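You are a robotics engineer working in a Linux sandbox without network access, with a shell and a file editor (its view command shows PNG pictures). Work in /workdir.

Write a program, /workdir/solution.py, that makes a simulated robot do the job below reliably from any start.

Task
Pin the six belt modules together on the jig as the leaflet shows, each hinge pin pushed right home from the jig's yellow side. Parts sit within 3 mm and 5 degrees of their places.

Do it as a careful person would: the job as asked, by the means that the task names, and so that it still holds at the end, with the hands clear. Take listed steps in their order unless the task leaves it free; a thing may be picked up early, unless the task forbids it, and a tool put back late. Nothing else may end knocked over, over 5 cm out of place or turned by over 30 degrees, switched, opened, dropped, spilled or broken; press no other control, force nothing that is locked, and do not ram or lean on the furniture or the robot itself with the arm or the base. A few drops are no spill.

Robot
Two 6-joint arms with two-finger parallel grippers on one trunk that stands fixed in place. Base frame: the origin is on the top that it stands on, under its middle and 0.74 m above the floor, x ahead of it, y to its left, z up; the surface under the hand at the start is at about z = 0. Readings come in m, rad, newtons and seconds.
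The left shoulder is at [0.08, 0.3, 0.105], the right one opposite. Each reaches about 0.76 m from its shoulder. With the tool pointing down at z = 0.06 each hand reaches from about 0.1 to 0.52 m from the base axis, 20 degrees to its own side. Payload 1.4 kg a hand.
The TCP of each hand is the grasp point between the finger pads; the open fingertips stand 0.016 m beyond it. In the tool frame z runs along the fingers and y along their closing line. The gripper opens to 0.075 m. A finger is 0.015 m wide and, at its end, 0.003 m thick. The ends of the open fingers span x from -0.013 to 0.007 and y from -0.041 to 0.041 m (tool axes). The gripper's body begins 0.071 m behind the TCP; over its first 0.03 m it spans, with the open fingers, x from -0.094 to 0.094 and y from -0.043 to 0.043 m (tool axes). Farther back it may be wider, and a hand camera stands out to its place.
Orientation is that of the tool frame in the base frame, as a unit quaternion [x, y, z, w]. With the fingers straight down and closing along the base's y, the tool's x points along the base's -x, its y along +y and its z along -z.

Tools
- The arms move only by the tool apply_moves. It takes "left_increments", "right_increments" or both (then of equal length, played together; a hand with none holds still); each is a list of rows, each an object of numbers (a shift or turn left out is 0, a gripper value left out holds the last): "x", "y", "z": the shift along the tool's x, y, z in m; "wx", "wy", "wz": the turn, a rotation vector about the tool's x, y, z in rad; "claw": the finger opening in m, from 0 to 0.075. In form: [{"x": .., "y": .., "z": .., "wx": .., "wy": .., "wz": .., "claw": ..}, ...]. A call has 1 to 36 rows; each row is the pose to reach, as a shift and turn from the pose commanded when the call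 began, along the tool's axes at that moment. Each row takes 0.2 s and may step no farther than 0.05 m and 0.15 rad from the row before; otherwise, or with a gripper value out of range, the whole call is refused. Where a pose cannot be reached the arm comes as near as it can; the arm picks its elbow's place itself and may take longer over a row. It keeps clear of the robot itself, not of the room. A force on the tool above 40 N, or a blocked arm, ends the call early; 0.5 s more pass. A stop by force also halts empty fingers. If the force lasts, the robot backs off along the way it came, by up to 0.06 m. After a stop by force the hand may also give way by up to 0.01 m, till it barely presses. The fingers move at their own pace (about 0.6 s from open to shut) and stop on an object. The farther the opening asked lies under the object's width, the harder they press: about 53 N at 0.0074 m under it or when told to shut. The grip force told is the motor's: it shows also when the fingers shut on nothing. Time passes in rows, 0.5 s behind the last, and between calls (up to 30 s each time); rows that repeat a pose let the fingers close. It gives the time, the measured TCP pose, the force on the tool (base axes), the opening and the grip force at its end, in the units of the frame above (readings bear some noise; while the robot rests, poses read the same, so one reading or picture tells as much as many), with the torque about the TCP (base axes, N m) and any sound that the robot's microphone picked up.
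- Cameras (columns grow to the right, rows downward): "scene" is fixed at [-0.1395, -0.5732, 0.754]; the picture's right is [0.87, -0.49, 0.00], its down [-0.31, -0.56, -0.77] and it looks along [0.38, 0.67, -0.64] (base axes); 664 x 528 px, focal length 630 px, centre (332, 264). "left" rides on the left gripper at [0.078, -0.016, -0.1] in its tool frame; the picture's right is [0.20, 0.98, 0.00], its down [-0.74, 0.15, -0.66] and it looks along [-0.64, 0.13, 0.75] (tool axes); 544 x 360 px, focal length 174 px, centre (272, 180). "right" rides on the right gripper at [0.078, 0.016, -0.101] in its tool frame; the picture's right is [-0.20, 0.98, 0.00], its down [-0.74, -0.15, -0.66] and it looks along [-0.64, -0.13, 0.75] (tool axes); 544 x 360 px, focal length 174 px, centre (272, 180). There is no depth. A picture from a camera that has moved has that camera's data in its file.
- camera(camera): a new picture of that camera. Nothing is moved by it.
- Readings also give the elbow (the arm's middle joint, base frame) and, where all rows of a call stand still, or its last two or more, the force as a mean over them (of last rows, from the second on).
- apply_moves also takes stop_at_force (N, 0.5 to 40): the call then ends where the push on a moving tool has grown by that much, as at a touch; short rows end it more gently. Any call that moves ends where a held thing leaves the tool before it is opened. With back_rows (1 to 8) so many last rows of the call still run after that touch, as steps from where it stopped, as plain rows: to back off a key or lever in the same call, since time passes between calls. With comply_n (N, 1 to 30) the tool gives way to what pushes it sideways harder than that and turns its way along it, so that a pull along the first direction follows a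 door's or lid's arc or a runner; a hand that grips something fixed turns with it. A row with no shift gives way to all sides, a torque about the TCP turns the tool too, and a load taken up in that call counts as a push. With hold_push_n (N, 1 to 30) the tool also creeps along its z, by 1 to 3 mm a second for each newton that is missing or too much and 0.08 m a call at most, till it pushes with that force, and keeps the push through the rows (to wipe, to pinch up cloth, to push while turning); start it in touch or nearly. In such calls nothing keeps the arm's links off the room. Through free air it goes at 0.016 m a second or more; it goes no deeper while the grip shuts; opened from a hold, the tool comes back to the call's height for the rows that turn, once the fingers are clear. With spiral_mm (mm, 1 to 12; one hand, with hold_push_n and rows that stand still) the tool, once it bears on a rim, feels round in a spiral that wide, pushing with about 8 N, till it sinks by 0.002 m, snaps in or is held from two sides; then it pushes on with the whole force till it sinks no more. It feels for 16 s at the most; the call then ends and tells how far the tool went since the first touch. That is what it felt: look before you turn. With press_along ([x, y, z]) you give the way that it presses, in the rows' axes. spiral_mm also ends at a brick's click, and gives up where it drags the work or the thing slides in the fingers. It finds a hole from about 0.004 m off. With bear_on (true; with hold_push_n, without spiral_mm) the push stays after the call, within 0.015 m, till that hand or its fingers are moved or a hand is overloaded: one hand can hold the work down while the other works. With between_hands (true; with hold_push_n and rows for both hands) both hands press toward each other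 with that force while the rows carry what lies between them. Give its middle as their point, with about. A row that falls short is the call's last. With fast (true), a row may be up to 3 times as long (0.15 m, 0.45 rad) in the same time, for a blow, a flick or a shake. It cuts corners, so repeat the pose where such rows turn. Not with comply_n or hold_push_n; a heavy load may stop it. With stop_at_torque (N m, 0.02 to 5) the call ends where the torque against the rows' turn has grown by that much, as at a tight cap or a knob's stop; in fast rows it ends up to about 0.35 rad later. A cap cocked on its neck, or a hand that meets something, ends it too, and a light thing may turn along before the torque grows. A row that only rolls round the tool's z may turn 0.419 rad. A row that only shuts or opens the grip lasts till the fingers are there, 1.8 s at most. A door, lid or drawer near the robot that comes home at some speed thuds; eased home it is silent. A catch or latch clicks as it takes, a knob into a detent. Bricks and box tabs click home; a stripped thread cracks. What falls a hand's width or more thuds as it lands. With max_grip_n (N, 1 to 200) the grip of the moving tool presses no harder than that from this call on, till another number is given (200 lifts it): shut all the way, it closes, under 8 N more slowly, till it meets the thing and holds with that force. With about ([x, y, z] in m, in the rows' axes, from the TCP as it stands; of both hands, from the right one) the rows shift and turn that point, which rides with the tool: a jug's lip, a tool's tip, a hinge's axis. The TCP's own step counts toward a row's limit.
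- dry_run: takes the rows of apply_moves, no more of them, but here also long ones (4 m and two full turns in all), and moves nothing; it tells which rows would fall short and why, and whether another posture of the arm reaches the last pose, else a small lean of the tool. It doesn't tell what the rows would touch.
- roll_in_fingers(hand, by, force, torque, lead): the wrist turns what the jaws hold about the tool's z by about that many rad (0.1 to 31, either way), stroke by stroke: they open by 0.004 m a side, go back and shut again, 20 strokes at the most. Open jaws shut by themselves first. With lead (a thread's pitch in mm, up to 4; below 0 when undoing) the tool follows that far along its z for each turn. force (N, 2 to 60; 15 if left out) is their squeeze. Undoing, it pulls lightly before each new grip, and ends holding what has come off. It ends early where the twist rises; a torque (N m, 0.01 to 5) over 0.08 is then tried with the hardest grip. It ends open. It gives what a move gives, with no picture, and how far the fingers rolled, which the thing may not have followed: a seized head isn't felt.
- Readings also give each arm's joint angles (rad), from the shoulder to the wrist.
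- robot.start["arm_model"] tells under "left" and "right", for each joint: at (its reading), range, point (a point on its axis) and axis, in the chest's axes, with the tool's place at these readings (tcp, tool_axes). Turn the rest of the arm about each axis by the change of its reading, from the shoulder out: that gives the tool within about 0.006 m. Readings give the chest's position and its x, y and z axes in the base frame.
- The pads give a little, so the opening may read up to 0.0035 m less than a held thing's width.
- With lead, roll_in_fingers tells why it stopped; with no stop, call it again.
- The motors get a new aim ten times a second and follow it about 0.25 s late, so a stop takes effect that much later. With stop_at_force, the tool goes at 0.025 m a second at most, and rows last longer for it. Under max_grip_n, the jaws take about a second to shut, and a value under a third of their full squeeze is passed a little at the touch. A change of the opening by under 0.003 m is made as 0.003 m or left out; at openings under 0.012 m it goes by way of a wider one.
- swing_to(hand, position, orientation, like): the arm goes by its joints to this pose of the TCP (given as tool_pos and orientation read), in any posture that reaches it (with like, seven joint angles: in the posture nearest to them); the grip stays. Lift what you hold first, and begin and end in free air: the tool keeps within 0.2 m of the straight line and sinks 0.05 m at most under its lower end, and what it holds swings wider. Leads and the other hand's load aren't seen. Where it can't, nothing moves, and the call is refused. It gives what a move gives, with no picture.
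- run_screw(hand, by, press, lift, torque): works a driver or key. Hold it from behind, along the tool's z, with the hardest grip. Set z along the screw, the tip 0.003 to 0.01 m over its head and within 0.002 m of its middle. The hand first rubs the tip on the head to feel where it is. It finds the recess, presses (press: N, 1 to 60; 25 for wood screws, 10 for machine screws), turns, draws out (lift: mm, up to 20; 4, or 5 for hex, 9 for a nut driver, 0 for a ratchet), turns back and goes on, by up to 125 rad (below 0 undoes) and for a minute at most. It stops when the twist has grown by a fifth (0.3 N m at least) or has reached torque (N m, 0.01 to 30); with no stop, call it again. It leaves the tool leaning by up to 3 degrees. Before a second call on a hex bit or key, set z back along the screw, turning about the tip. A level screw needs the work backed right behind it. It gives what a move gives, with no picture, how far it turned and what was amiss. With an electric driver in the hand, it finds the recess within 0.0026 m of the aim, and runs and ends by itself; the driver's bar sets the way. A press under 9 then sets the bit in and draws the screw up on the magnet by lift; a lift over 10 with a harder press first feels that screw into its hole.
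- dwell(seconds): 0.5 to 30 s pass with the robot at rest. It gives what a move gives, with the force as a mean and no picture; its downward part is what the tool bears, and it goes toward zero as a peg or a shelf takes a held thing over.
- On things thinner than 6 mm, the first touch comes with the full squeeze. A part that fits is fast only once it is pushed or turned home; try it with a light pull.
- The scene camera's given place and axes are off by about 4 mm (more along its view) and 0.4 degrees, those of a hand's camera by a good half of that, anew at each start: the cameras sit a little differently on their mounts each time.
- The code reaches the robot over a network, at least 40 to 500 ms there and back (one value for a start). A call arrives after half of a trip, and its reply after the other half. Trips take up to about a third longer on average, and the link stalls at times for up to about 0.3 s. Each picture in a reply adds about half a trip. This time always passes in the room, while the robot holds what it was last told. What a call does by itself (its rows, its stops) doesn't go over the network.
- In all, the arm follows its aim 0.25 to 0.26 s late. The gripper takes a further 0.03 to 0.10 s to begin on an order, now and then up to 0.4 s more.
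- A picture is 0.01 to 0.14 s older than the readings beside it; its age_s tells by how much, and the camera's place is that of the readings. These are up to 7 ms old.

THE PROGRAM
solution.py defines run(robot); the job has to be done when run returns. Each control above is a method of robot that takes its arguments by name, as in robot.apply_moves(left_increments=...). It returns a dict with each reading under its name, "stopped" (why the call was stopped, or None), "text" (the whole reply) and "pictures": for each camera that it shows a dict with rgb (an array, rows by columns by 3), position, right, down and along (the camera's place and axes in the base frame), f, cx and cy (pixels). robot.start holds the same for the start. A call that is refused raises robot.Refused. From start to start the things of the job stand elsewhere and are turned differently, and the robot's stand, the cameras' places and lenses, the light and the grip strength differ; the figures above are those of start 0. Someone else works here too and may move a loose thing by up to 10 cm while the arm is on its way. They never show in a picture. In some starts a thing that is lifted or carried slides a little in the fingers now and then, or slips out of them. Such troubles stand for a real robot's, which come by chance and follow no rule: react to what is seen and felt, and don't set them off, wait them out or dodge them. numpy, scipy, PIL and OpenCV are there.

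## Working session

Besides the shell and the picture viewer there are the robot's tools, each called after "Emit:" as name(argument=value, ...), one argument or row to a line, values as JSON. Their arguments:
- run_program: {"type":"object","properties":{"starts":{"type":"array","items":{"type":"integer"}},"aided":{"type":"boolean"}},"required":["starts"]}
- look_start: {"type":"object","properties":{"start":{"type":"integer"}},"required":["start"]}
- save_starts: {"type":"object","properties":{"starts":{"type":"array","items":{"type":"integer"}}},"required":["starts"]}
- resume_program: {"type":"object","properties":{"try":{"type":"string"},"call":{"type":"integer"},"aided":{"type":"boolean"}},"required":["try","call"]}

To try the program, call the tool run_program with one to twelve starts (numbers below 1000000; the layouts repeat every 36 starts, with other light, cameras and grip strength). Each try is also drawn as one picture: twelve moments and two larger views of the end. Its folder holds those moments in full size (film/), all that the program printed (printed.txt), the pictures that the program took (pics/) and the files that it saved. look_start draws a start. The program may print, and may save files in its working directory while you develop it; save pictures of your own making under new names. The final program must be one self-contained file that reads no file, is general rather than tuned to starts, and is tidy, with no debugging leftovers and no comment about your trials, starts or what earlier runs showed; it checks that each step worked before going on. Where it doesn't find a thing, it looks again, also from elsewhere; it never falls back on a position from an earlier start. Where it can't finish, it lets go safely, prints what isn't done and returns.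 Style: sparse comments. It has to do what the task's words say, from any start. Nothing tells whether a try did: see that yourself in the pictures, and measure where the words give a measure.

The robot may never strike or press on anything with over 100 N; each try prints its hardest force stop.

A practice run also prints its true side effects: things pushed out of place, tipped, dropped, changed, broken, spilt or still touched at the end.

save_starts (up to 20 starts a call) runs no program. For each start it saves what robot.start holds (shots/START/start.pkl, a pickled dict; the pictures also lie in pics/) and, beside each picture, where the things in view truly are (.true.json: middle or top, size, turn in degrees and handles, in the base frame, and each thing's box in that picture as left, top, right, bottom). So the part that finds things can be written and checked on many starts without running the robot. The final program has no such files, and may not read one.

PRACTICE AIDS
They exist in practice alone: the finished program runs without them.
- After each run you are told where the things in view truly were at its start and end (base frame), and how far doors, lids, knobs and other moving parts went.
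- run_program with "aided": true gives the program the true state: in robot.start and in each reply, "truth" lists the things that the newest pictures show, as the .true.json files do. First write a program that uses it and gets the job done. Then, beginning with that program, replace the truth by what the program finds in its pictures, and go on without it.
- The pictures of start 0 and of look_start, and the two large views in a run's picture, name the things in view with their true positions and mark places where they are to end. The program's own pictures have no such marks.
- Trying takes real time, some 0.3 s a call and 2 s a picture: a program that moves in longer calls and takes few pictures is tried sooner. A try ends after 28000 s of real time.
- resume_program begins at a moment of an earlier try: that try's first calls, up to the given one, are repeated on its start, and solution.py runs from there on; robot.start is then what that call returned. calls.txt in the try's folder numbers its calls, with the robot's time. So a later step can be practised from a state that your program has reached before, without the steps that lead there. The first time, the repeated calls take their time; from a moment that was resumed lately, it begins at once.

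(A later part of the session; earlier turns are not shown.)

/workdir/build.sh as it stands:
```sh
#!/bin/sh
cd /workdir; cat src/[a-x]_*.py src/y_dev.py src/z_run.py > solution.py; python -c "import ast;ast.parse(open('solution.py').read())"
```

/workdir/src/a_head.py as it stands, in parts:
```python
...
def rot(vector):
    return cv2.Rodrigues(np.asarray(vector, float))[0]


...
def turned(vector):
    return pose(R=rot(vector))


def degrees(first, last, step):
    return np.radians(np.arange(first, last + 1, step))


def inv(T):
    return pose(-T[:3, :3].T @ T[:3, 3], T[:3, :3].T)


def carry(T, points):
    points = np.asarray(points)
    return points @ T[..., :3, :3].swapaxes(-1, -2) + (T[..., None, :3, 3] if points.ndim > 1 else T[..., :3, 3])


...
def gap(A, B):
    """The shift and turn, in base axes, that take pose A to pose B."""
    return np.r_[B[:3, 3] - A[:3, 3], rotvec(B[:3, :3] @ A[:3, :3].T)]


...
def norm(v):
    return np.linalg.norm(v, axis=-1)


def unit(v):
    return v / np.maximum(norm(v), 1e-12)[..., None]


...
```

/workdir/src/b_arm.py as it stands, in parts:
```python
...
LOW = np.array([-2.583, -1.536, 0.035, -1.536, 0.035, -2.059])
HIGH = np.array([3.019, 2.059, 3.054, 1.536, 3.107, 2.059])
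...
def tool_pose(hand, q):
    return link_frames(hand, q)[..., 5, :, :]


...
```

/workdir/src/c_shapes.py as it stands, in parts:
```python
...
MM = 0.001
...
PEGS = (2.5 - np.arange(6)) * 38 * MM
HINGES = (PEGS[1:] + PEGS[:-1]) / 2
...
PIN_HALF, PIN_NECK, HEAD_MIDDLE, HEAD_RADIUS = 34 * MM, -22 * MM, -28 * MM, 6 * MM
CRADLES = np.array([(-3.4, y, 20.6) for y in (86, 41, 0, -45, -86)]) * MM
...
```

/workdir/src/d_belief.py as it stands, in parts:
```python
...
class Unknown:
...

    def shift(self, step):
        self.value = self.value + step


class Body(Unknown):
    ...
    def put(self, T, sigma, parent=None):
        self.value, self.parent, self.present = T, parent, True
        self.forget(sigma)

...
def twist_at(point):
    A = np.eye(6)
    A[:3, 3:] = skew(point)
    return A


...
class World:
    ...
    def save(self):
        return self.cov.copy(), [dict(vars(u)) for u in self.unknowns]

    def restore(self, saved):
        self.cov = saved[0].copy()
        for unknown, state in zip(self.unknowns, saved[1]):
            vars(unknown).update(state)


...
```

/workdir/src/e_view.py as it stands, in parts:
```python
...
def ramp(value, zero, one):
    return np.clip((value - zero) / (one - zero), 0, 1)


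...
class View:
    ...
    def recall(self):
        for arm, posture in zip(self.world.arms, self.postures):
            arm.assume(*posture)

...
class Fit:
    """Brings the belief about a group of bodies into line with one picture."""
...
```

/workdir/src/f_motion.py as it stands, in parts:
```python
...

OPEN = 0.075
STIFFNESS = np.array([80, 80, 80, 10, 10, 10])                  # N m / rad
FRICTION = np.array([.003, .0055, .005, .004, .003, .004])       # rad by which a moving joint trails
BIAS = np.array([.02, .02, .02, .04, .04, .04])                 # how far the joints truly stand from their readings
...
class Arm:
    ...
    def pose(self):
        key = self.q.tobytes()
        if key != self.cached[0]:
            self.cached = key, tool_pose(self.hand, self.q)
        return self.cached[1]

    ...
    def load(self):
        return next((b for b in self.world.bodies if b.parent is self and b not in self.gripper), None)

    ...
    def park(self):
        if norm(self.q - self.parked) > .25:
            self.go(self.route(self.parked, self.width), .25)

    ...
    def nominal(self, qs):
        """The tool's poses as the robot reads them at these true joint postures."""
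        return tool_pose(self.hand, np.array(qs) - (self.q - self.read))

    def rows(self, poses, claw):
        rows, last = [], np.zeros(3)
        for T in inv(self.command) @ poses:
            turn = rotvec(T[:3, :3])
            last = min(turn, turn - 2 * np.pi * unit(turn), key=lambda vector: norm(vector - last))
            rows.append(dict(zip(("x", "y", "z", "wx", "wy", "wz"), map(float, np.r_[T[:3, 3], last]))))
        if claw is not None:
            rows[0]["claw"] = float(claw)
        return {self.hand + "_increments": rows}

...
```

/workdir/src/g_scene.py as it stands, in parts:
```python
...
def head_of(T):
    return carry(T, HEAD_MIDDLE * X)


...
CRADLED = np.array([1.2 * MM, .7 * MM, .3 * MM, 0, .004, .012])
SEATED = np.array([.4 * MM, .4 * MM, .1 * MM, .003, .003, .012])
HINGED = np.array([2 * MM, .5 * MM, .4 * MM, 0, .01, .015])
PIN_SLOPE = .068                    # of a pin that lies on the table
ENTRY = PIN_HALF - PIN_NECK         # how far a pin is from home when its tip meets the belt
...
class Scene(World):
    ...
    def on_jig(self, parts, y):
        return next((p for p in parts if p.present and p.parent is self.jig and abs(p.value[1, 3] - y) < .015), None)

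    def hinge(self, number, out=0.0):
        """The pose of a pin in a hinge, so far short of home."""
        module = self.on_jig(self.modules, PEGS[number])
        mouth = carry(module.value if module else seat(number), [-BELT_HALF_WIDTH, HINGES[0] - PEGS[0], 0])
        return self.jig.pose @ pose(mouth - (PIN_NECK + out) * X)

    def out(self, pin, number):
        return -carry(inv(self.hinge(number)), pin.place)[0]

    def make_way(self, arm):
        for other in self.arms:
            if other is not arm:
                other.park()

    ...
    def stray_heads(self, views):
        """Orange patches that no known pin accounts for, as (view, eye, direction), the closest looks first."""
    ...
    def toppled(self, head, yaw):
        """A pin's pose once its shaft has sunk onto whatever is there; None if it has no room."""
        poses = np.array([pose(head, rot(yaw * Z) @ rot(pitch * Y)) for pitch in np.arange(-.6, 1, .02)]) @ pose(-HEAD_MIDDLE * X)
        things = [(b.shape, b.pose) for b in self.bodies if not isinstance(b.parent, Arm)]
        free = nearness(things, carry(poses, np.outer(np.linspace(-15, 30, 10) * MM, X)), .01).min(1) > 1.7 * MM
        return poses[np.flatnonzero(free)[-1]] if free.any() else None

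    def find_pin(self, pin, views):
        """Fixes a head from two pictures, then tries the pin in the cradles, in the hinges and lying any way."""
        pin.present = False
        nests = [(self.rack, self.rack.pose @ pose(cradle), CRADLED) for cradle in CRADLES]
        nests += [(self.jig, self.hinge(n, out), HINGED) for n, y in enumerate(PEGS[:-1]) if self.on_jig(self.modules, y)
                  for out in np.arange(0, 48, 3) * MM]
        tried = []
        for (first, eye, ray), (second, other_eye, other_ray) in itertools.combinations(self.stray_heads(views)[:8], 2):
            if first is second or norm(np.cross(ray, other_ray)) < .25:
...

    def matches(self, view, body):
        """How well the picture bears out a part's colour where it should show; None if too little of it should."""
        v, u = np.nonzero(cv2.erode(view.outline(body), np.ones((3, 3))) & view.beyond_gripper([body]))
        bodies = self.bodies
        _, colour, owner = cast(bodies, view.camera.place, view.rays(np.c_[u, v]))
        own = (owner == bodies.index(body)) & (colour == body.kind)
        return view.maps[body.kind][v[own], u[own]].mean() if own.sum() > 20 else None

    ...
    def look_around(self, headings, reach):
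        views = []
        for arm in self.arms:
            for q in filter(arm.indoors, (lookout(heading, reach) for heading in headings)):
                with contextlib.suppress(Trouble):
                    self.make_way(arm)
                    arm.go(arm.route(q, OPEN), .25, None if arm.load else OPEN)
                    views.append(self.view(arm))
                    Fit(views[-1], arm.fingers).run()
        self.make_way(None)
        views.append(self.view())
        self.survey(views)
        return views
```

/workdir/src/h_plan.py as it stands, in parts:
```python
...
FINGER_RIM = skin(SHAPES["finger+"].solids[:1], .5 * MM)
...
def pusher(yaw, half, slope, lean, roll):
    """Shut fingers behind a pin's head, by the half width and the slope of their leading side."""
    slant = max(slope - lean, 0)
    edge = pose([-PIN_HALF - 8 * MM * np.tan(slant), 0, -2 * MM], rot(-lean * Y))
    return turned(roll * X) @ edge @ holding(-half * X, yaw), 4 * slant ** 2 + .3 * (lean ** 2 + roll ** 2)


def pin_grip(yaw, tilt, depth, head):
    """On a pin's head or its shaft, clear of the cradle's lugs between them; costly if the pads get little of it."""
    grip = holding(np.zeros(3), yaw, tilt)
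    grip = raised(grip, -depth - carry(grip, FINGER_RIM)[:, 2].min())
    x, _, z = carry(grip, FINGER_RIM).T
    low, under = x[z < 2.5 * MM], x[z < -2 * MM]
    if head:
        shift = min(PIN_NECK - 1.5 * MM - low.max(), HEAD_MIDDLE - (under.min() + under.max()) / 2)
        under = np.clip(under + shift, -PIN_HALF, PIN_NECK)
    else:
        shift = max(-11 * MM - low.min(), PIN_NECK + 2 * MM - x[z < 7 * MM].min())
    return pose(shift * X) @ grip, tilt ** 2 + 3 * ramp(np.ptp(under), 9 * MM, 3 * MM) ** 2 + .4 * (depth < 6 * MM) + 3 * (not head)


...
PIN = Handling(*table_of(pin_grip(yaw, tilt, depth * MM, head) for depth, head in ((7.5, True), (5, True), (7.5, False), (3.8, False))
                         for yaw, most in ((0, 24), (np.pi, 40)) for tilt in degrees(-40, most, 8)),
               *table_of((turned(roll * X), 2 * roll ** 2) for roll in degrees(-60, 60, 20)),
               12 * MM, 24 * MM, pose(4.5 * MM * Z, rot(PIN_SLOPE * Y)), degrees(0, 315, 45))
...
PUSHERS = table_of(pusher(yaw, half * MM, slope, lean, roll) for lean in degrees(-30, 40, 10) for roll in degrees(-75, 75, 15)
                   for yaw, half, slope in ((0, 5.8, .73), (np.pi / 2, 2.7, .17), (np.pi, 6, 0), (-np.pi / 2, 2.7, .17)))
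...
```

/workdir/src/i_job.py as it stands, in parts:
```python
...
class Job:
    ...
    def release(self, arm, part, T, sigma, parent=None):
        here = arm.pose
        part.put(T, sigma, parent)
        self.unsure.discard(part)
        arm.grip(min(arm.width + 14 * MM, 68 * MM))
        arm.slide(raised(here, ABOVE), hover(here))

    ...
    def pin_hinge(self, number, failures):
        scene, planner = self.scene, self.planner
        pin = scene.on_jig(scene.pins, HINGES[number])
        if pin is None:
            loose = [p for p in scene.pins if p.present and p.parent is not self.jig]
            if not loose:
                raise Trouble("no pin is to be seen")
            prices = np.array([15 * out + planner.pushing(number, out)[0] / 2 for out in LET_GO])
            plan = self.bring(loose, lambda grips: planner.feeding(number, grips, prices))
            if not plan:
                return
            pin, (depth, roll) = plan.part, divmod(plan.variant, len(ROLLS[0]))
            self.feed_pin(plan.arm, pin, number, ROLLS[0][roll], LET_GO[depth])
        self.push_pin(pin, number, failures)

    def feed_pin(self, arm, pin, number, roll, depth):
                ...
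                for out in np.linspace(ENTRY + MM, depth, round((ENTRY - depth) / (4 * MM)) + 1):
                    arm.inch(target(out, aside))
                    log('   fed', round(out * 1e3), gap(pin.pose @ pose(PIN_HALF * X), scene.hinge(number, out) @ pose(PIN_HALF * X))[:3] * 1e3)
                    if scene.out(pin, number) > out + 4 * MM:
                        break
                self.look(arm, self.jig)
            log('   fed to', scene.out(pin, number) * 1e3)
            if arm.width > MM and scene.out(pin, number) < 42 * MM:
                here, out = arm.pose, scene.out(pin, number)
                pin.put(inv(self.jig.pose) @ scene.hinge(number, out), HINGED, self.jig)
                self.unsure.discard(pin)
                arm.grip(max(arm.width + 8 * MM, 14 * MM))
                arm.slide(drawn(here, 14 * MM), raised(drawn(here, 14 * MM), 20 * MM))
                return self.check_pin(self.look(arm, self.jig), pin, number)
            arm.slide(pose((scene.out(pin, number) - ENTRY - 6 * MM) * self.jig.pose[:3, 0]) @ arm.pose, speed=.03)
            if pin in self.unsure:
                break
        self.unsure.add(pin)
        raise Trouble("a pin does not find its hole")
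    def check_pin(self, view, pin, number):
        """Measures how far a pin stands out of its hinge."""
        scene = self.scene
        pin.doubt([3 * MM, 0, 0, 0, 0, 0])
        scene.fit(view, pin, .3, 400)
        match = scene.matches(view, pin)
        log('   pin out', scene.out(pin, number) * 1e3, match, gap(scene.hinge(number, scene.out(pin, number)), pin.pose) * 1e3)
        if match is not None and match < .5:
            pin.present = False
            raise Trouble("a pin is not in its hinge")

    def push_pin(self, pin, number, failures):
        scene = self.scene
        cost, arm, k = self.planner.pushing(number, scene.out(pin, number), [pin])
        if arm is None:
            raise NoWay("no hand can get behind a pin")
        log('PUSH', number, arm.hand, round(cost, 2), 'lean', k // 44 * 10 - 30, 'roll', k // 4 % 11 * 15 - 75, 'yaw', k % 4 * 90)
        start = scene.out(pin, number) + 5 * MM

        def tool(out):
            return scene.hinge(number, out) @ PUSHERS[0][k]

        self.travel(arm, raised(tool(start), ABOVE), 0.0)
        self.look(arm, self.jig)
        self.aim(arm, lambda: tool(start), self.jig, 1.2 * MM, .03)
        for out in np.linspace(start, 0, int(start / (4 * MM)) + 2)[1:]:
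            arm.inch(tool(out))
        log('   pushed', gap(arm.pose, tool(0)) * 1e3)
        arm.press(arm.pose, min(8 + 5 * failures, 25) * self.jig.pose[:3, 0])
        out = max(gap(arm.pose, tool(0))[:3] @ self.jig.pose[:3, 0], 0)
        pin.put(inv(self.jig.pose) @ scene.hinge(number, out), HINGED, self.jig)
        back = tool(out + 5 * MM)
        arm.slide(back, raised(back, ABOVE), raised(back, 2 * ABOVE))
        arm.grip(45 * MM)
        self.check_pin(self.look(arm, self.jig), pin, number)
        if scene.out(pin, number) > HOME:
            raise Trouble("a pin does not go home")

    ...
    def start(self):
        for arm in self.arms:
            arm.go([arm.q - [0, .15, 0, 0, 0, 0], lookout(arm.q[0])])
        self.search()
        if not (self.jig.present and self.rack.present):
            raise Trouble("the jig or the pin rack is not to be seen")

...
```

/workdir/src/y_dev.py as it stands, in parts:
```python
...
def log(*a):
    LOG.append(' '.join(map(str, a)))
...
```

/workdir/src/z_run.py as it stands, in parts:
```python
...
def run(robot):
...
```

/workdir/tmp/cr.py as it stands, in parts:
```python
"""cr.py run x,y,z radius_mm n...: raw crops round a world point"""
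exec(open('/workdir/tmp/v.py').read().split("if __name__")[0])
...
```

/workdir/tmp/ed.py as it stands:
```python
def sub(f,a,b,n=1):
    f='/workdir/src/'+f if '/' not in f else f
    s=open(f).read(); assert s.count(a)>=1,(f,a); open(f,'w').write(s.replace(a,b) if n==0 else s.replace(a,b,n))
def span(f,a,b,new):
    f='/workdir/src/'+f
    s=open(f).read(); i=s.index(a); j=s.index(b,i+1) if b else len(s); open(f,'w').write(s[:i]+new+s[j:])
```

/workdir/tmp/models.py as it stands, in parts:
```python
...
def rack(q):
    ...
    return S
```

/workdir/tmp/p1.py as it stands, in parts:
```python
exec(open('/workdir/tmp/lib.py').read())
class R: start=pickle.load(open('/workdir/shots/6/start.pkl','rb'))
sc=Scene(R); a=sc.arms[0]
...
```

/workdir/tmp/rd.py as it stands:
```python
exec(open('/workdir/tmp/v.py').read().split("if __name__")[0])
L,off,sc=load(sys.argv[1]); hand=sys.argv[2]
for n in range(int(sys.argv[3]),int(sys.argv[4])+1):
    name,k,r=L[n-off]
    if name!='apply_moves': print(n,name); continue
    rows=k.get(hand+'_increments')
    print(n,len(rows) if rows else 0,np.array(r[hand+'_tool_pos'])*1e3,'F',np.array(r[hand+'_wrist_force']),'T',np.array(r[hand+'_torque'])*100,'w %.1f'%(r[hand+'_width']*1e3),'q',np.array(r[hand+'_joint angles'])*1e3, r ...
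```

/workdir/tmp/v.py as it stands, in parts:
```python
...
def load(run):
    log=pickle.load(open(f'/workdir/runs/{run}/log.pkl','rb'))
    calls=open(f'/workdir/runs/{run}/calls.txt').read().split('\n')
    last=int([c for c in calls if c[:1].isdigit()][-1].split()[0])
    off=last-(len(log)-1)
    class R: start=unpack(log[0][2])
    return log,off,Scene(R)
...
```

```bash
cd /workdir && sed -i "s/    off=last-(len(log)-1)/    off=last-(len(log)-1) if 'ck_' in ''.join(glob.glob(f'\/workdir\/runs\/{run}\/*')) and not open(f'\/workdir\/runs\/{run}\/solution.py').read().count('RESUME = None') else 0/" tmp/v.py && python3 tmp/cr.py 022_start161 205,250,43,55 369 372 378 382 398 $(grep -o "^      \[4[01][0-9]\] jig" runs/022_start161/log.txt | grep -o "[0-9]*" | head -2); python3 tmp/rd.py 022_start161 right 381 397 | cut -c1-120
```

```text
381 13 [168.8 235.3  57.1] F [ 0.1 -0.1 -0.5] T [ 0. -4.  1.] w 0.0 q [ 1414.   490.     0.  1768.    98.  1449. -1599.]
382 camera
383 2 [172.2 235.3  57.4] F [-1.  -1.3 -0.5] T [4. 2. 2.] w 0.0 q [ 1405.   490.     0.  1765.    98.  1443. -1602.] 
384 2 [177.3 236.   58.5] F [-0.6 -1.2 -0.4] T [ 1. -1. -1.] w 0.0 q [ 1395.   494.     0.  1759.    98.  1438. -1609.] 
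385 2 [180.5 235.1  56.6] F [-2.1 -7.5 -0.1] T [ 8. -1. -9.] w 0.0 q [ 1386.   499.     0.  1756.   105.  1428. -1614.] 
386 2 [183.1 234.9  57. ] F [-1.5 -1.4 -0.6] T [ 2.  0. -2.] w 0.0 q [ 1379.   497.     0.  1752.   108.  1422. -1621.] 
387 2 [187.2 235.8  58.6] F [-0.4 -1.  -0.6] T [-3.  0. -2.] w 0.0 q [ 1370.   503.     0.  1742.   117.  1415. -1628.] 
388 2 [190.2 235.8  57.4] F [-0.5 -4.7  1. ] T [1. 0. 0.] w 0.0 q [ 1363.   504.     0.  1744.   110.  1412. -1634.] 
389 2 [194.1 235.7  57.1] F [-0.4 -1.8  0.3] T [-2. -1. -2.] w 0.0 q [ 1353.   510.     0.  1735.   120.  1403. -1639.] 
390 2 [198.2 237.1  59.3] F [ 0.3  1.3 -0.4] T [-4.  2.  0.] w 0.0 q [ 1349.   513.     0.  1726.   119.  1408. -1641.] 
391 2 [201.6 235.2  55.8] F [-0.4 -0.3 -0.9] T [0. 4. 4.] w 0.0 q [ 1337.   515.     0.  1735.   113.  1395. -1656.] 
392 2 [203.8 234.9  57.3] F [-0.8 -1.5  0.3] T [2. 2. 3.] w 0.0 q [ 1332.   515.     0.  1726.   127.  1393. -1658.] 
393 2 [209.2 234.4  57.7] F [-0.7 -2.5 -1. ] T [ 2. -3. -3.] w 0.0 q [ 1321.   517.     0.  1719.   131.  1384. -1662.] 
394 2 [211.5 236.4  57.6] F [-2.8 -7.   0.6] T [  4.  -1. -10.] w 0.0 q [ 1316.   525.     0.  1705.   138.  1377. -1667
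395 16 [214.  236.9  59.5] F [-0.9 -2.3 -1.4] T [ 6. -3. -6.] w 0.0 q [ 1314.   525.     0.  1703.   133.  1386. -1665.]
396 6 [207.7 234.8  91.9] F [-0.1 -0.4 -0.9] T [ 0. -3.  2.] w 0.0 q [ 1325.   468.     0.  1653.   241.  1389. -1662.] 
397 4 [208.5 234.6  92.8] F [ 0.8  0.7 -0.1] T [ 0. -2.  2.] w 45.1 q [ 1323.   468.     0.  1649.   246.  1388. -1662.]
```

View /workdir/tmp/a.png

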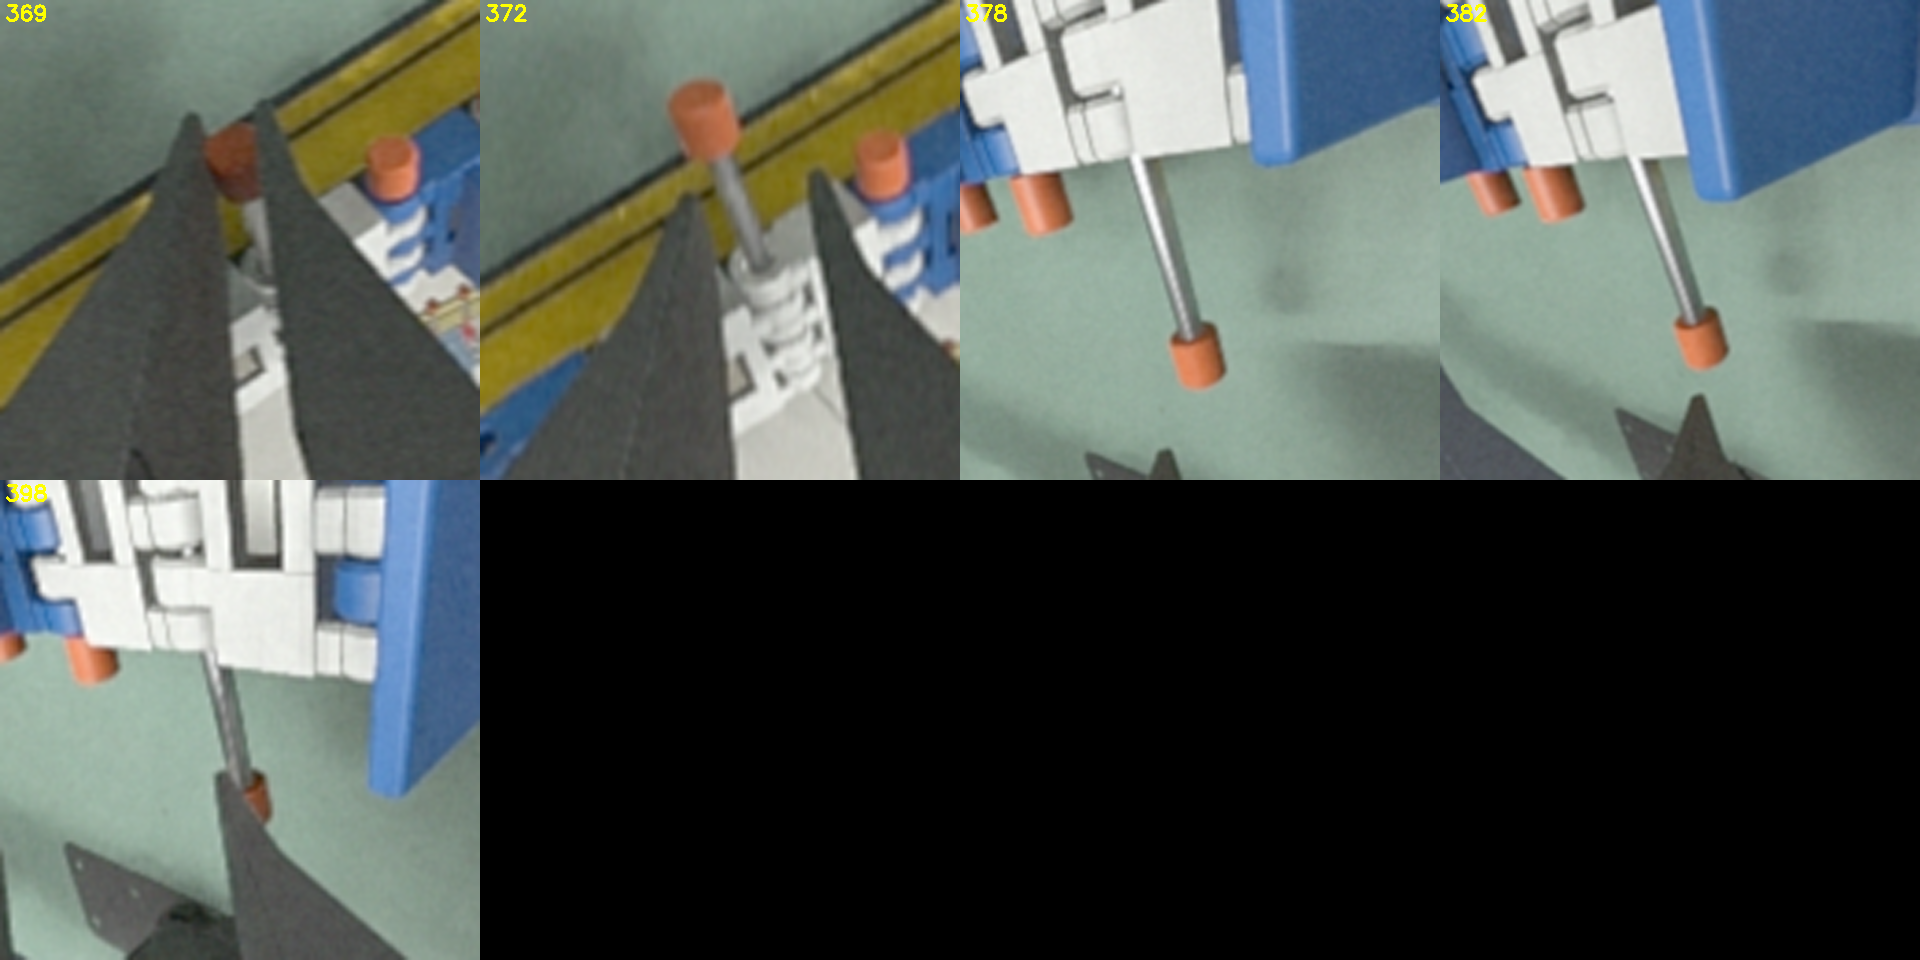

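```bash
cd /workdir && cat > tmp/e2.py <<'EOF'
exec(open('/workdir/tmp/ed.py').read())
sub('f_motion.py','rows[0]["claw"] = float(claw)','rows[0]["claw"] = float(np.clip(claw, 0, OPEN))')
sub('f_motion.py','return tool_pose(self.hand, np.array(qs) - (self.q - self.read))','return tool_pose(self.hand, np.clip(np.array(qs) - (self.q - self.read), LOW, HIGH))')
sub('f_motion.py','self.width), .25)','self.width), BRISK)')
sub('g_scene.py','OPEN), .25,','OPEN), BRISK,')
sub('f_motion.py','OPEN = 0.075\n','OPEN = 0.075\nBRISK = 0.19                                                    # m / s\n')
sub('h_plan.py','shift = min(PIN_NECK - 1.5 * MM - low.max(),','shift = min(PIN_NECK - (2 if yaw else 3.5) * MM - low.max(),')
sub('h_plan.py','[-PIN_HALF - 8 * MM * np.tan(slant), 0, -2 * MM]','[-PIN_HALF - 11 * MM * np.tan(slant), 0, -5 * MM]')
sub('i_job.py','15 * out + planner','3 * ramp(out, 22 * MM, 38 * MM) ** 2 + planner')
sub('d_belief.py','''    def shift(self, step):
        self.value = self.value @ pose(step[:3], rot(step[3:]))
''','''    def rock(self, pivot, sigma):
        """Doubts the turn about a point of its own."""
        A = twist_at(pivot)[:, 3:] * sigma
        self.world.cov[self.slot, self.slot] += A @ A.T

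    def shift(self, step):
        self.value = self.value @ pose(step[:3], rot(step[3:]))
''')
sub('g_scene.py','''    def make_way(self''','''    def hang(self, pin, number, out):
        """Puts a pin into a hinge; the further it stands out, the more it sags and sways about the mouth."""
        play, mouth = MM / max(ENTRY - 6 * MM - out, 8 * MM), (PIN_NECK + out) * X
        sag = pose(mouth) @ turned(-play * Y) @ pose(-mouth)
        pin.put(inv(self.jig.pose) @ self.hinge(number, out) @ sag, HINGED, self.jig)
        pin.rock(mouth, [0, .7 * play, play])

    def make_way(self''')
sub('g_scene.py','HINGED = np.array([2 * MM, .5 * MM, .4 * MM, 0, .01, .015])','HINGED = np.array([2 * MM, .5 * MM, .5 * MM, 0, 0, 0])')
sub('i_job.py','''                here, out = arm.pose, scene.out(pin, number)
                pin.put(inv(self.jig.pose) @ scene.hinge(number, out), HINGED, self.jig)
''','''                here = arm.pose
                scene.hang(pin, number, scene.out(pin, number))
''')
sub('i_job.py','''        pin.put(inv(self.jig.pose) @ scene.hinge(number, out), HINGED, self.jig)
''','''        scene.hang(pin, number, out)
''')
sub('i_job.py','''            return scene.hinge(number, out) @ PUSHERS[0][k]
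''','''            stray = head_of(pin.pose) - head_of(scene.hinge(number, scene.out(pin, number)))
            return pose(stray * min(out / (start - 5 * MM), 1) ** 2) @ scene.hinge(number, out) @ PUSHERS[0][k]
''')
sub('i_job.py','start = scene.out(pin, number) + 5 * MM','start = max(scene.out(pin, number), MM) + 5 * MM')
span('g_scene.py','    def find_pin','    def matches','''    def heads(self, views):
        """Places of stray heads that two pictures agree on, each with those pictures."""
        found = []
        for (first, eye, ray), (second, other_eye, other_ray) in itertools.combinations(self.stray_heads(views)[:8], 2):
            across = np.cross(ray, other_ray)
            if first is not second and norm(across) > .25:
                near, _, miss = np.linalg.solve(np.c_[ray, -other_ray, unit(across)], other_eye - eye)
                head = eye + near * ray + miss / 2 * unit(across)
                if abs(miss) < 6 * MM and -.004 < head[2] < .09 and all(norm(head - place) > 8 * MM for place, _ in found):
                    found.append((head, (second, first)))
        return found

    def lairs(self, pin, head):
        """Puts a pin in turn in each way that it could lie with its head here, and tells how likely that way is."""
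        for n in range(len(HINGES)):
            out, *aside = carry(inv(self.hinge(n)), head) - HEAD_MIDDLE * X
            if self.on_jig(self.modules, PEGS[n]) and -ENTRY < out < 5 * MM and norm(aside) < 5 * MM - out / 5:
                self.hang(pin, n, -out)
                yield .2
        for cradle in CRADLES:
            if norm(head_of(self.rack.pose @ pose(cradle)) - head) < 8 * MM:
                pin.put(pose(cradle), CRADLED, self.rack)
                yield .08
        for yaw in degrees(0, 350, 10):
            if head[2] < 11 * MM:
                T = pose([*head[:2], HEAD_RADIUS], rot(yaw * Z) @ rot(PIN_SLOPE * Y)) @ pose(-HEAD_MIDDLE * X)
                pin.put(T, [2 * MM, 3.5 * MM, .2 * MM, 0, .003, .08])
                yield .04
            if head[2] > 8 * MM and (T := self.toppled(head, yaw)) is not None:
                pin.put(T, [2 * MM, 3.5 * MM, 4 * MM, 0, .1, .08])
                yield 0

    def find_pin(self, pin, views):
        pin.present = False
        for head, pair in self.heads(views):
            saved, least, winner = self.save(), .5, None
            for favour in self.lairs(pin, head):
                scores = []
                for view in pair:
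                    view.recall()
                    scores.append(Fit(view, [pin]).run(150))
                if np.mean(scores) + favour > least:
                    least, winner = np.mean(scores) + favour, self.save()
                self.restore(saved)
            log('   pin?', head * 1e3, round(least, 2))
            if winner:
                self.restore(winner)
                log('   found pin', pin.place * 1e3, pin.pose[:3, 0] * 100, pin.parent and pin.parent.kind)
                return

''')
sub('i_job.py',"gap(scene.hinge(number, scene.out(pin, number)), pin.pose) * 1e3)","(head_of(pin.pose) - head_of(scene.hinge(number, scene.out(pin, number)))) * 1e3)")
EOF
python3 tmp/e2.py && ./build.sh && python3 - <<'EOF'
exec(open('/workdir/tmp/lib.py').read())
print(PIN.prices[:40].round(2)*100)
for k in range(20):
    r=carry(PIN.grips[k],FINGER_RIM); x=r[abs(r[:,2])<.0007][:,0]*1e3; print(k,x.min().round(1),x.max().round(1),end=' | ')
# sag sign and pivot check
class R: start=pickle.load(open('/workdir/shots/6/start.pkl','rb'))
sc=Scene(R); sc.jig.put(pose([.255,0,0]),np.zeros(6)); p=sc.pins[0]; sc.hang(p,2,.035); print('\n',head_of(p.pose)*1e3,head_of(sc.hinge(2,.035))*1e3)
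A=twist_at((PIN_NECK+.035)*X)[:,3:]; a=carry(p.pose,(PIN_NECK+.035)*X); p.shift(A@[0,.05,.05]); print((carry(p.pose,(PIN_NECK+.035)*X)-a)*1e3)
EOF
```

```text
[165. 129.  63.  69. 109. 170. 288. 308. 318. 117.  62.  27.   9.   2.   0.   2.   8.  18.  31.  57. 304. 371. 358. 280. 149. 210. 328. 348. 358. 197. 155. 112.  48.  42.  40.  42.  48.  84. 192. 266.]
0 -41.1 -25.9 | 1 -40.6 -25.9 | 2 -41.0 -26.1 | 3 -41.9 -26.4 | 4 -43.3 -26.9 | 5 -45.5 -27.2 | 6 -48.4 -27.8 | 7 -51.9 -28.5 | 8 -58.1 -29.6 | 9 -40.5 -25.3 | 10 -40.1 -25.3 | 11 -39.7 -24.8 | 12 -40.1 -24.6 | 13 -40.7 -24.3 | 14 -42.3 -24.0 | 15 -45.4 -24.8 | 16 -48.7 -25.3 | 17 -53.8 -25.4 | 18 -63.7 -25.0 | 19 -66.0 -24.0 | 
 [186.6  -0.   40.5] [186.5  -0.   43.2]
[-0. -0. -0.]
```

```bash
cd /workdir && python3 - <<'EOF'
exec(open('/workdir/tmp/ed.py').read())
sub('h_plan.py','x[z < -2 * MM]','x[z < -1 * MM]')
sub('h_plan.py','ramp(np.ptp(under), 9 * MM, 3 * MM)','ramp(np.ptp(under), 8 * MM, 2.5 * MM)')
sub('h_plan.py','.4 * (depth < 6 * MM)','.7 * (depth < 6 * MM)')
exec(open('/workdir/tmp/lib.py').read())
print(PIN.prices[:40].round(2)*100)
EOF
./build.sh; cat > tmp/t.sh <<'EOF'
#!/bin/bash
# t.sh run [context]: troubles of all starts of a run
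for d in /workdir/runs/$1*; do echo "=== $(basename $d)"; grep -v "^      \[.* ok\|miss\|load True [01]\|fed [0-9]\|seat \|at part\|seated True\|CHECKPOINT\|   refused" $d/log.txt | sed 's/np.int64//g; s/\(\.[0-9][0-9]\)[0-9]*/\1/g; s/hand out of reach, approached as far as the arm can//' | cut -c1-200 | grep -B${2:-2} TROUBLE | uniq; done
EOF
chmod +x tmp/t.sh
```

```text
[ 77.  38.  23.  24.  43.  63. 139. 300. 318.  57.  33.  18.   8.   2.   0.   2.   8.  18.  31.  49. 210. 250. 177. 100. 113. 133. 209. 326. 388. 133. 103.  88.  78.  72.  70.  72.  78.  88. 112. 176.]
```

Emit:
run_program(
  starts=[145,146,149,161,148,151,152,166],
  aided=true,
)

```text
start 145: the program ran to its end; ended at 729 s after 420 calls; force stops 0; side effects: none; picture: runs/024_start145/film.png
truly, at the start (base frame, m): belt module middle [0.116, 0.112, 0.008], turned -112.0 degrees; flight module middle [0.525, 0.203, 0.022], turned 113.0 degrees; belt module middle [0.419, 0.126, 0.008], turned -92.0 degrees; belt module middle [0.319, 0.247, 0.008], turned -65.0 degrees; flight module middle [0.232, 0.43, 0.022], turned -1.0 degrees; belt module middle [0.359, 0.425, 0.008], turned -37.0 degrees; hinge pin middle [0.267, -0.253, 0.021], turned -90.0 degrees; hinge pin middle [0.267, -0.298, 0.021], turned -90.0 degrees; hinge pin middle [0.267, -0.339, 0.021], turned -90.0 degrees; hinge pin middle [0.267, -0.384, 0.021], turned -90.0 degrees; hinge pin middle [0.267, -0.425, 0.021], turned -90.0 degrees; leaflet middle [0.512, -0.169, 0.133], turned -75.0 degrees
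truly, at the end (base frame, m): belt module middle [0.255, -0.069, 0.044], turned -90.0 degrees; flight module middle [0.255, -0.107, 0.058], turned 91.0 degrees; belt module middle [0.255, -0.145, 0.044], turned -89.0 degrees; belt module middle [0.255, 0.045, 0.044], turned -89.0 degrees; flight module middle [0.255, 0.007, 0.058], turned -88.0 degrees; belt module middle [0.255, -0.031, 0.044], turned -90.0 degrees; hinge pin middle [0.25, -0.126, 0.044], turned -89.0 degrees; hinge pin middle [0.25, -0.05, 0.044], turned -90.0 degrees; hinge pin middle [0.25, -0.088, 0.044], turned -90.0 degrees
The belt is pinned.
troubles 1 calls 421

start 146: the program ran to its end; ended at 743 s after 435 calls; force stops 0; side effects: none; picture: runs/024_start146/film.png
truly, at the start (base frame, m): belt module middle [0.157, 0.082, 0.008], turned -170.0 degrees; flight module middle [0.298, 0.348, 0.022], turned -14.0 degrees; belt module middle [0.337, 0.239, 0.008], turned 81.0 degrees; belt module middle [0.213, 0.291, 0.008], turned 68.0 degrees; flight module middle [0.17, 0.472, 0.022], turned 45.0 degrees; belt module middle [0.45, 0.331, 0.008], turned 30.0 degrees; hinge pin middle [0.267, -0.153, 0.021], turned -90.0 degrees; hinge pin middle [0.267, -0.198, 0.021], turned -90.0 degrees; hinge pin middle [0.267, -0.239, 0.021], turned -90.0 degrees; hinge pin middle [0.267, -0.325, 0.021], turned -90.0 degrees; leaflet middle [0.521, 0.009, 0.133], turned -91.0 degrees
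truly, at the end (base frame, m): belt module middle [0.255, 0.031, 0.044], turned -88.0 degrees; flight module middle [0.255, 0.107, 0.058], turned -89.0 degrees; belt module middle [0.255, 0.145, 0.044], turned 91.0 degrees; belt module middle [0.255, -0.045, 0.044], turned -89.0 degrees; flight module middle [0.255, -0.007, 0.058], turned -88.0 degrees; belt module middle [0.255, 0.069, 0.044], turned -89.0 degrees; hinge pin middle [0.249, 0.126, 0.044], turned -89.0 degrees; hinge pin middle [0.25, 0.088, 0.044], turned -89.0 degrees; hinge pin middle [0.25, 0.05, 0.044], turned -89.0 degrees; hinge pin middle [0.25, 0.012, 0.044], turned -88.0 degrees; hinge pin middle [0.25, -0.026, 0.044], turned -88.0 degrees
The belt is pinned.
troubles 0 calls 436

start 149: the program ran to its end; ended at 1119 s after 553 calls; force stops 0; side effects: none; picture: runs/024_start149/film.png
truly, at the start (base frame, m): belt module middle [0.157, -0.003, 0.008], turned -57.0 degrees; flight module middle [0.363, 0.103, 0.022], turned 163.0 degrees; belt module middle [0.351, 0.009, 0.008], turned -85.0 degrees; belt module middle [0.268, 0.119, 0.008], turned -71.0 degrees; flight module middle [0.096, 0.097, 0.022], turned 31.0 degrees; belt module middle [0.33, 0.24, 0.008], turned 123.0 degrees; hinge pin middle [0.267, -0.353, 0.021], turned -90.0 degrees; hinge pin middle [0.267, -0.398, 0.021], turned -90.0 degrees; hinge pin middle [0.267, -0.439, 0.021], turned -90.0 degrees; hinge pin middle [0.267, -0.484, 0.021], turned -90.0 degrees; hinge pin middle [0.267, -0.525, 0.021], turned -90.0 degrees
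truly, at the end (base frame, m): belt module middle [0.255, -0.245, 0.044], turned 90.0 degrees; flight module middle [0.255, -0.093, 0.058], turned 90.0 degrees; belt module middle [0.255, -0.055, 0.044], turned -89.0 degrees; belt module middle [0.255, -0.131, 0.044], turned -90.0 degrees; flight module middle [0.255, -0.207, 0.058], turned -89.0 degrees; belt module middle [0.255, -0.169, 0.044], turned 90.0 degrees; hinge pin middle [0.25, -0.074, 0.044], turned -89.0 degrees; hinge pin middle [0.249, -0.112, 0.044], turned -90.0 degrees; hinge pin middle [0.25, -0.15, 0.044], turned -90.0 degrees; hinge pin middle [0.25, -0.226, 0.044], turned -89.0 degrees; hinge pin middle [0.25, -0.188, 0.044], turned -90.0 degrees
The belt is pinned.
troubles 2 calls 554

start 161: the program ran to its end; ended at 323 s after 142 calls; force stops 0; side effects: none; picture: runs/024_start161/film.png
truly, at the start (base frame, m): belt module middle [0.183, 0.461, 0.008], turned -4.0 degrees; flight module middle [0.557, 0.561, 0.022], turned -47.0 degrees; belt module middle [0.377, 0.527, 0.008], turned -173.0 degrees; belt module middle [0.257, 0.491, 0.008], turned -88.0 degrees; flight module middle [0.126, 0.67, 0.022], turned -137.0 degrees; belt module middle [0.461, 0.626, 0.008], turned -119.0 degrees; hinge pin middle [0.267, 0.047, 0.021], turned -90.0 degrees; hinge pin middle [0.267, 0.002, 0.021], turned -90.0 degrees; hinge pin middle [0.267, -0.039, 0.021], turned -90.0 degrees; hinge pin middle [0.267, -0.084, 0.021], turned -90.0 degrees; hinge pin middle [0.267, -0.125, 0.021], turned -90.0 degrees; leaflet middle [0.455, 0.215, 0.133], turned -78.0 degrees
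truly, at the end (base frame, m): belt module middle [0.255, 0.345, 0.044], turned -90.0 degrees; belt module middle [0.255, 0.231, 0.044], turned 90.0 degrees; belt module middle [0.255, 0.269, 0.044], turned 90.0 degrees; flight module middle [0.255, 0.307, 0.058], turned 90.0 degrees; belt module middle [0.255, 0.155, 0.044], turned 90.0 degrees; hinge pin middle [0.267, 0.047, 0.021], turned -90.0 degrees; hinge pin middle [0.267, 0.002, 0.021], turned -90.0 degrees; hinge pin middle [0.267, -0.039, 0.021], turned -90.0 degrees; hinge pin middle [0.267, -0.084, 0.021], turned -90.0 degrees; hinge pin middle [0.267, -0.125, 0.021], turned -90.0 degrees
Not done: module 5 is not on the jig; pin 2 is not home; pin 1 is not home; pin 3 is not home; pin 4 is not home; pin 5 is not home
troubles 2 calls 143

start 148: the program ran to its end; ended at 765 s after 425 calls; force stops 0; side effects: none; picture: runs/024_start148/film.png
truly, at the start (base frame, m): belt module middle [0.151, 0.151, 0.008], turned 70.0 degrees; flight module middle [0.436, 0.298, 0.022], turned -91.0 degrees; belt module middle [0.335, 0.213, 0.008], turned -162.0 degrees; belt module middle [0.309, 0.341, 0.008], turned -114.0 degrees; flight module middle [0.195, 0.513, 0.022], turned -148.0 degrees; hinge pin middle [0.267, -0.153, 0.021], turned -90.0 degrees; hinge pin middle [0.267, -0.198, 0.021], turned -90.0 degrees; hinge pin middle [0.267, -0.239, 0.021], turned -90.0 degrees; hinge pin middle [0.267, -0.284, 0.021], turned -90.0 degrees; hinge pin middle [0.267, -0.325, 0.021], turned -90.0 degrees; leaflet middle [0.54, 0.011, 0.133], turned -107.0 degrees
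truly, at the end (base frame, m): belt module middle [0.255, -0.045, 0.044], turned 90.0 degrees; flight module middle [0.255, 0.107, 0.058], turned 91.0 degrees; belt module middle [0.255, 0.031, 0.044], turned 92.0 degrees; belt module middle [0.255, 0.069, 0.044], turned 91.0 degrees; flight module middle [0.255, -0.007, 0.058], turned 90.0 degrees; belt module middle [0.255, 0.145, 0.044], turned -89.0 degrees; hinge pin middle [0.25, 0.126, 0.044], turned -89.0 degrees; hinge pin middle [0.25, 0.088, 0.044], turned -89.0 degrees; hinge pin middle [0.25, 0.05, 0.044], turned -88.0 degrees; hinge pin middle [0.25, -0.026, 0.044], turned -90.0 degrees; hinge pin middle [0.25, 0.012, 0.044], turned -89.0 degrees
The belt is pinned.
troubles 0 calls 426

start 151: the program ran to its end; ended at 1049 s after 475 calls; force stops 0; side effects: belt pin is still touched; picture: runs/024_start151/film.png
truly, at the start (base frame, m): belt module middle [0.101, 0.101, 0.008], turned 50.0 degrees; flight module middle [0.466, 0.219, 0.022], turned 2.0 degrees; belt module middle [0.331, 0.172, 0.008], turned -23.0 degrees; belt module middle [0.186, 0.183, 0.008], turned 84.0 degrees; flight module middle [0.194, 0.434, 0.022], turned -99.0 degrees; belt module middle [0.303, 0.326, 0.008], turned 125.0 degrees; hinge pin middle [0.267, -0.253, 0.021], turned -90.0 degrees; hinge pin middle [0.267, -0.298, 0.021], turned -90.0 degrees; hinge pin middle [0.267, -0.339, 0.021], turned -90.0 degrees; hinge pin middle [0.267, -0.384, 0.021], turned -90.0 degrees; hinge pin middle [0.267, -0.425, 0.021], turned -90.0 degrees; leaflet middle [0.489, -0.102, 0.133], turned -94.0 degrees
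truly, at the end (base frame, m): belt module middle [0.255, -0.145, 0.044], turned 90.0 degrees; flight module middle [0.255, 0.007, 0.058], turned -90.0 degrees; belt module middle [0.255, -0.031, 0.044], turned -89.0 degrees; belt module middle [0.255, -0.069, 0.044], turned 90.0 degrees; flight module middle [0.255, -0.107, 0.058], turned 91.0 degrees; belt module middle [0.255, 0.045, 0.044], turned -88.0 degrees; hinge pin middle [0.25, -0.126, 0.044], turned -90.0 degrees; hinge pin middle [0.25, 0.026, 0.044], turned -88.0 degrees; hinge pin middle [0.095, 0.547, 0.247], turned 176.0 degrees; hinge pin middle [0.25, -0.088, 0.044], turned -89.0 degrees; hinge pin middle [0.25, -0.05, 0.044], turned -89.0 degrees
Not done: pin 2 is not home
troubles 6 calls 476

start 152: the program ran to its end; ended at 927 s after 461 calls; force stops 0; side effects: none; picture: runs/024_start152/film.png
truly, at the start (base frame, m): belt module middle [0.157, -0.035, 0.008], turned -146.0 degrees; flight module middle [0.461, 0.028, 0.022], turned 113.0 degrees; belt module middle [0.336, 0.014, 0.008], turned 75.0 degrees; belt module middle [0.25, 0.011, 0.008], turned -84.0 degrees; flight module middle [0.325, 0.249, 0.022], turned -176.0 degrees; belt module middle [0.463, 0.128, 0.008], turned 163.0 degrees; hinge pin middle [0.267, -0.403, 0.021], turned -90.0 degrees; hinge pin middle [0.267, -0.448, 0.021], turned -90.0 degrees; hinge pin middle [0.267, -0.489, 0.021], turned -90.0 degrees; hinge pin middle [0.267, -0.534, 0.021], turned -90.0 degrees; hinge pin middle [0.267, -0.575, 0.021], turned -90.0 degrees
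truly, at the end (base frame, m): belt module middle [0.255, -0.181, 0.044], turned 91.0 degrees; flight module middle [0.255, -0.257, 0.058], turned 90.0 degrees; belt module middle [0.255, -0.219, 0.044], turned -89.0 degrees; belt module middle [0.255, -0.105, 0.044], turned -88.0 degrees; flight module middle [0.255, -0.143, 0.058], turned 91.0 degrees; belt module middle [0.255, -0.295, 0.044], turned 90.0 degrees; hinge pin middle [0.25, -0.124, 0.044], turned -89.0 degrees; hinge pin middle [0.25, -0.276, 0.044], turned -90.0 degrees; hinge pin middle [0.25, -0.238, 0.044], turned -90.0 degrees; hinge pin middle [0.25, -0.2, 0.044], turned -89.0 degrees; hinge pin middle [0.25, -0.162, 0.044], turned -89.0 degrees
The belt is pinned.
troubles 1 calls 462

start 166: the program ran to its end; ended at 748 s after 431 calls; force stops 0; side effects: none; picture: runs/024_start166/film.png
truly, at the start (base frame, m): belt module middle [0.186, 0.456, 0.008], turned 155.0 degrees; flight module middle [0.445, 0.523, 0.022], turned -137.0 degrees; belt module middle [0.299, 0.476, 0.008], turned 78.0 degrees; belt module middle [0.251, 0.586, 0.008], turned -23.0 degrees; flight module middle [0.085, 0.747, 0.022], turned -170.0 degrees; belt module middle [0.251, 0.701, 0.008], turned 134.0 degrees; hinge pin middle [0.267, 0.047, 0.021], turned -90.0 degrees; hinge pin middle [0.267, 0.002, 0.021], turned -90.0 degrees; hinge pin middle [0.267, -0.039, 0.021], turned -90.0 degrees; hinge pin middle [0.267, -0.084, 0.021], turned -90.0 degrees; hinge pin middle [0.267, -0.125, 0.021], turned -90.0 degrees
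truly, at the end (base frame, m): belt module middle [0.255, 0.345, 0.044], turned 91.0 degrees; flight module middle [0.255, 0.193, 0.058], turned 92.0 degrees; belt module middle [0.255, 0.231, 0.044], turned -89.0 degrees; belt module middle [0.255, 0.269, 0.044], turned 91.0 degrees; flight module middle [0.255, 0.307, 0.058], turned -89.0 degrees; belt module middle [0.255, 0.155, 0.044], turned 91.0 degrees; hinge pin middle [0.25, 0.25, 0.044], turned -89.0 degrees; hinge pin middle [0.25, 0.212, 0.044], turned -88.0 degrees; hinge pin middle [0.25, 0.174, 0.044], turned -88.0 degrees
The belt is pinned.
troubles 0 calls 432
```

```bash
cd /workdir; tmp/t.sh 024 3
```

```text
=== 024_start145
PLAN 1 [412.6 137.6   8. ] left 0.09 turn 0 grip 57 variant 0 rest None []
      [89] 1 FAIL e0.00 c0.00 n397 [-0. -0. -0.  0.  0. -0.]
      [89] 1 FAIL e0.00 c0.00 n397 [-0.  -0.  -0.1 -0.2  0.1 -0. ]
TROUBLE module 4 is not on the jig something is not where it was
=== 024_start146
=== 024_start148
=== 024_start149
PLAN 1 [351.5  10.6   8. ] right 0.02 turn 0 grip 24 variant 0 rest None []
      [30] 1 FAIL e0.00 c0.00 n364 [-0. -0. -0. -0.  0. -0.]
TROUBLE module 1 is not on the jig something is not where it was
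--
PLAN 2 [96.3 97.6  8. ] left 0.66 turn 0 grip 21 variant 1 rest None []
      [202] rack FAIL e0.46 c0.60 n156 [-0.2 -0.   0.3 -0.7 -0.3 -0.4]
   width 0.05
TROUBLE module 5 is not on the jig the left arm cannot reach that far
=== 024_start151
PLAN 4 [ 251.3 -428.4   20.6] right 0.51 turn 4 grip 3 variant 7 rest None []
   width 0.01
   !! 166 apply_moves stopped in row 7 (right hand): the held thing left the tool; the commanded pose is now the measured one {'stopped in row 7 (right hand)': 'the held thing left the tool; the comma
TROUBLE pin 5 is not home the right arm was stopped: stopped in row 7 (right hand): the held thing left the tool; the commanded pose is now the measured one
--
   pushed [-0.3  0.2 -0.  -2.8 -0.7 -2.7]
   pin out 0.18 0.99 [ 0.  -0.1 -0.1]
PLAN 4 [ 250.4 -341.6   21. ] left 2.27 turn 1 grip 12 variant 8 rest None []
TROUBLE pin 2 is not home the fingers met something beside a part
--
PLAN 4 [ 250.3 -342.5   20.6] left 2.85 turn 1 grip 12 variant 8 rest None []
   width 0.01
   load True 2.78
TROUBLE pin 2 is not home a part is not in the fingers as it was
TROUBLE pin 2 is not home no hand can bring a part to its place
--
      [460] 4 FAIL e0.12 c0.46 n13 
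   pin out 0.06 None [ 0.  -0.2 -0.1]
   pin out -0.21 0.23 [ 0.  -0.5 -0.5]
TROUBLE inspection a pin is not in its hinge
=== 024_start152
PUSH 4 right 0.95 lean -10 roll -15 yaw 90
   pushed [  3.5   1.1  -0.3   7.6 -19.4   1. ]
   pin out 3.86 0.99 [ 0.  -0.4 -0.3]
TROUBLE pin 5 is not home a pin does not go home
=== 024_start161
   width 0.05
PLAN 1 [368.  533.7   8. ] left 0.0 turn 0 grip 59 variant 0 rest None []
   width 0.05
TROUBLE module 5 is not on the jig no hand can bring a part to its place
=== 024_start166
```

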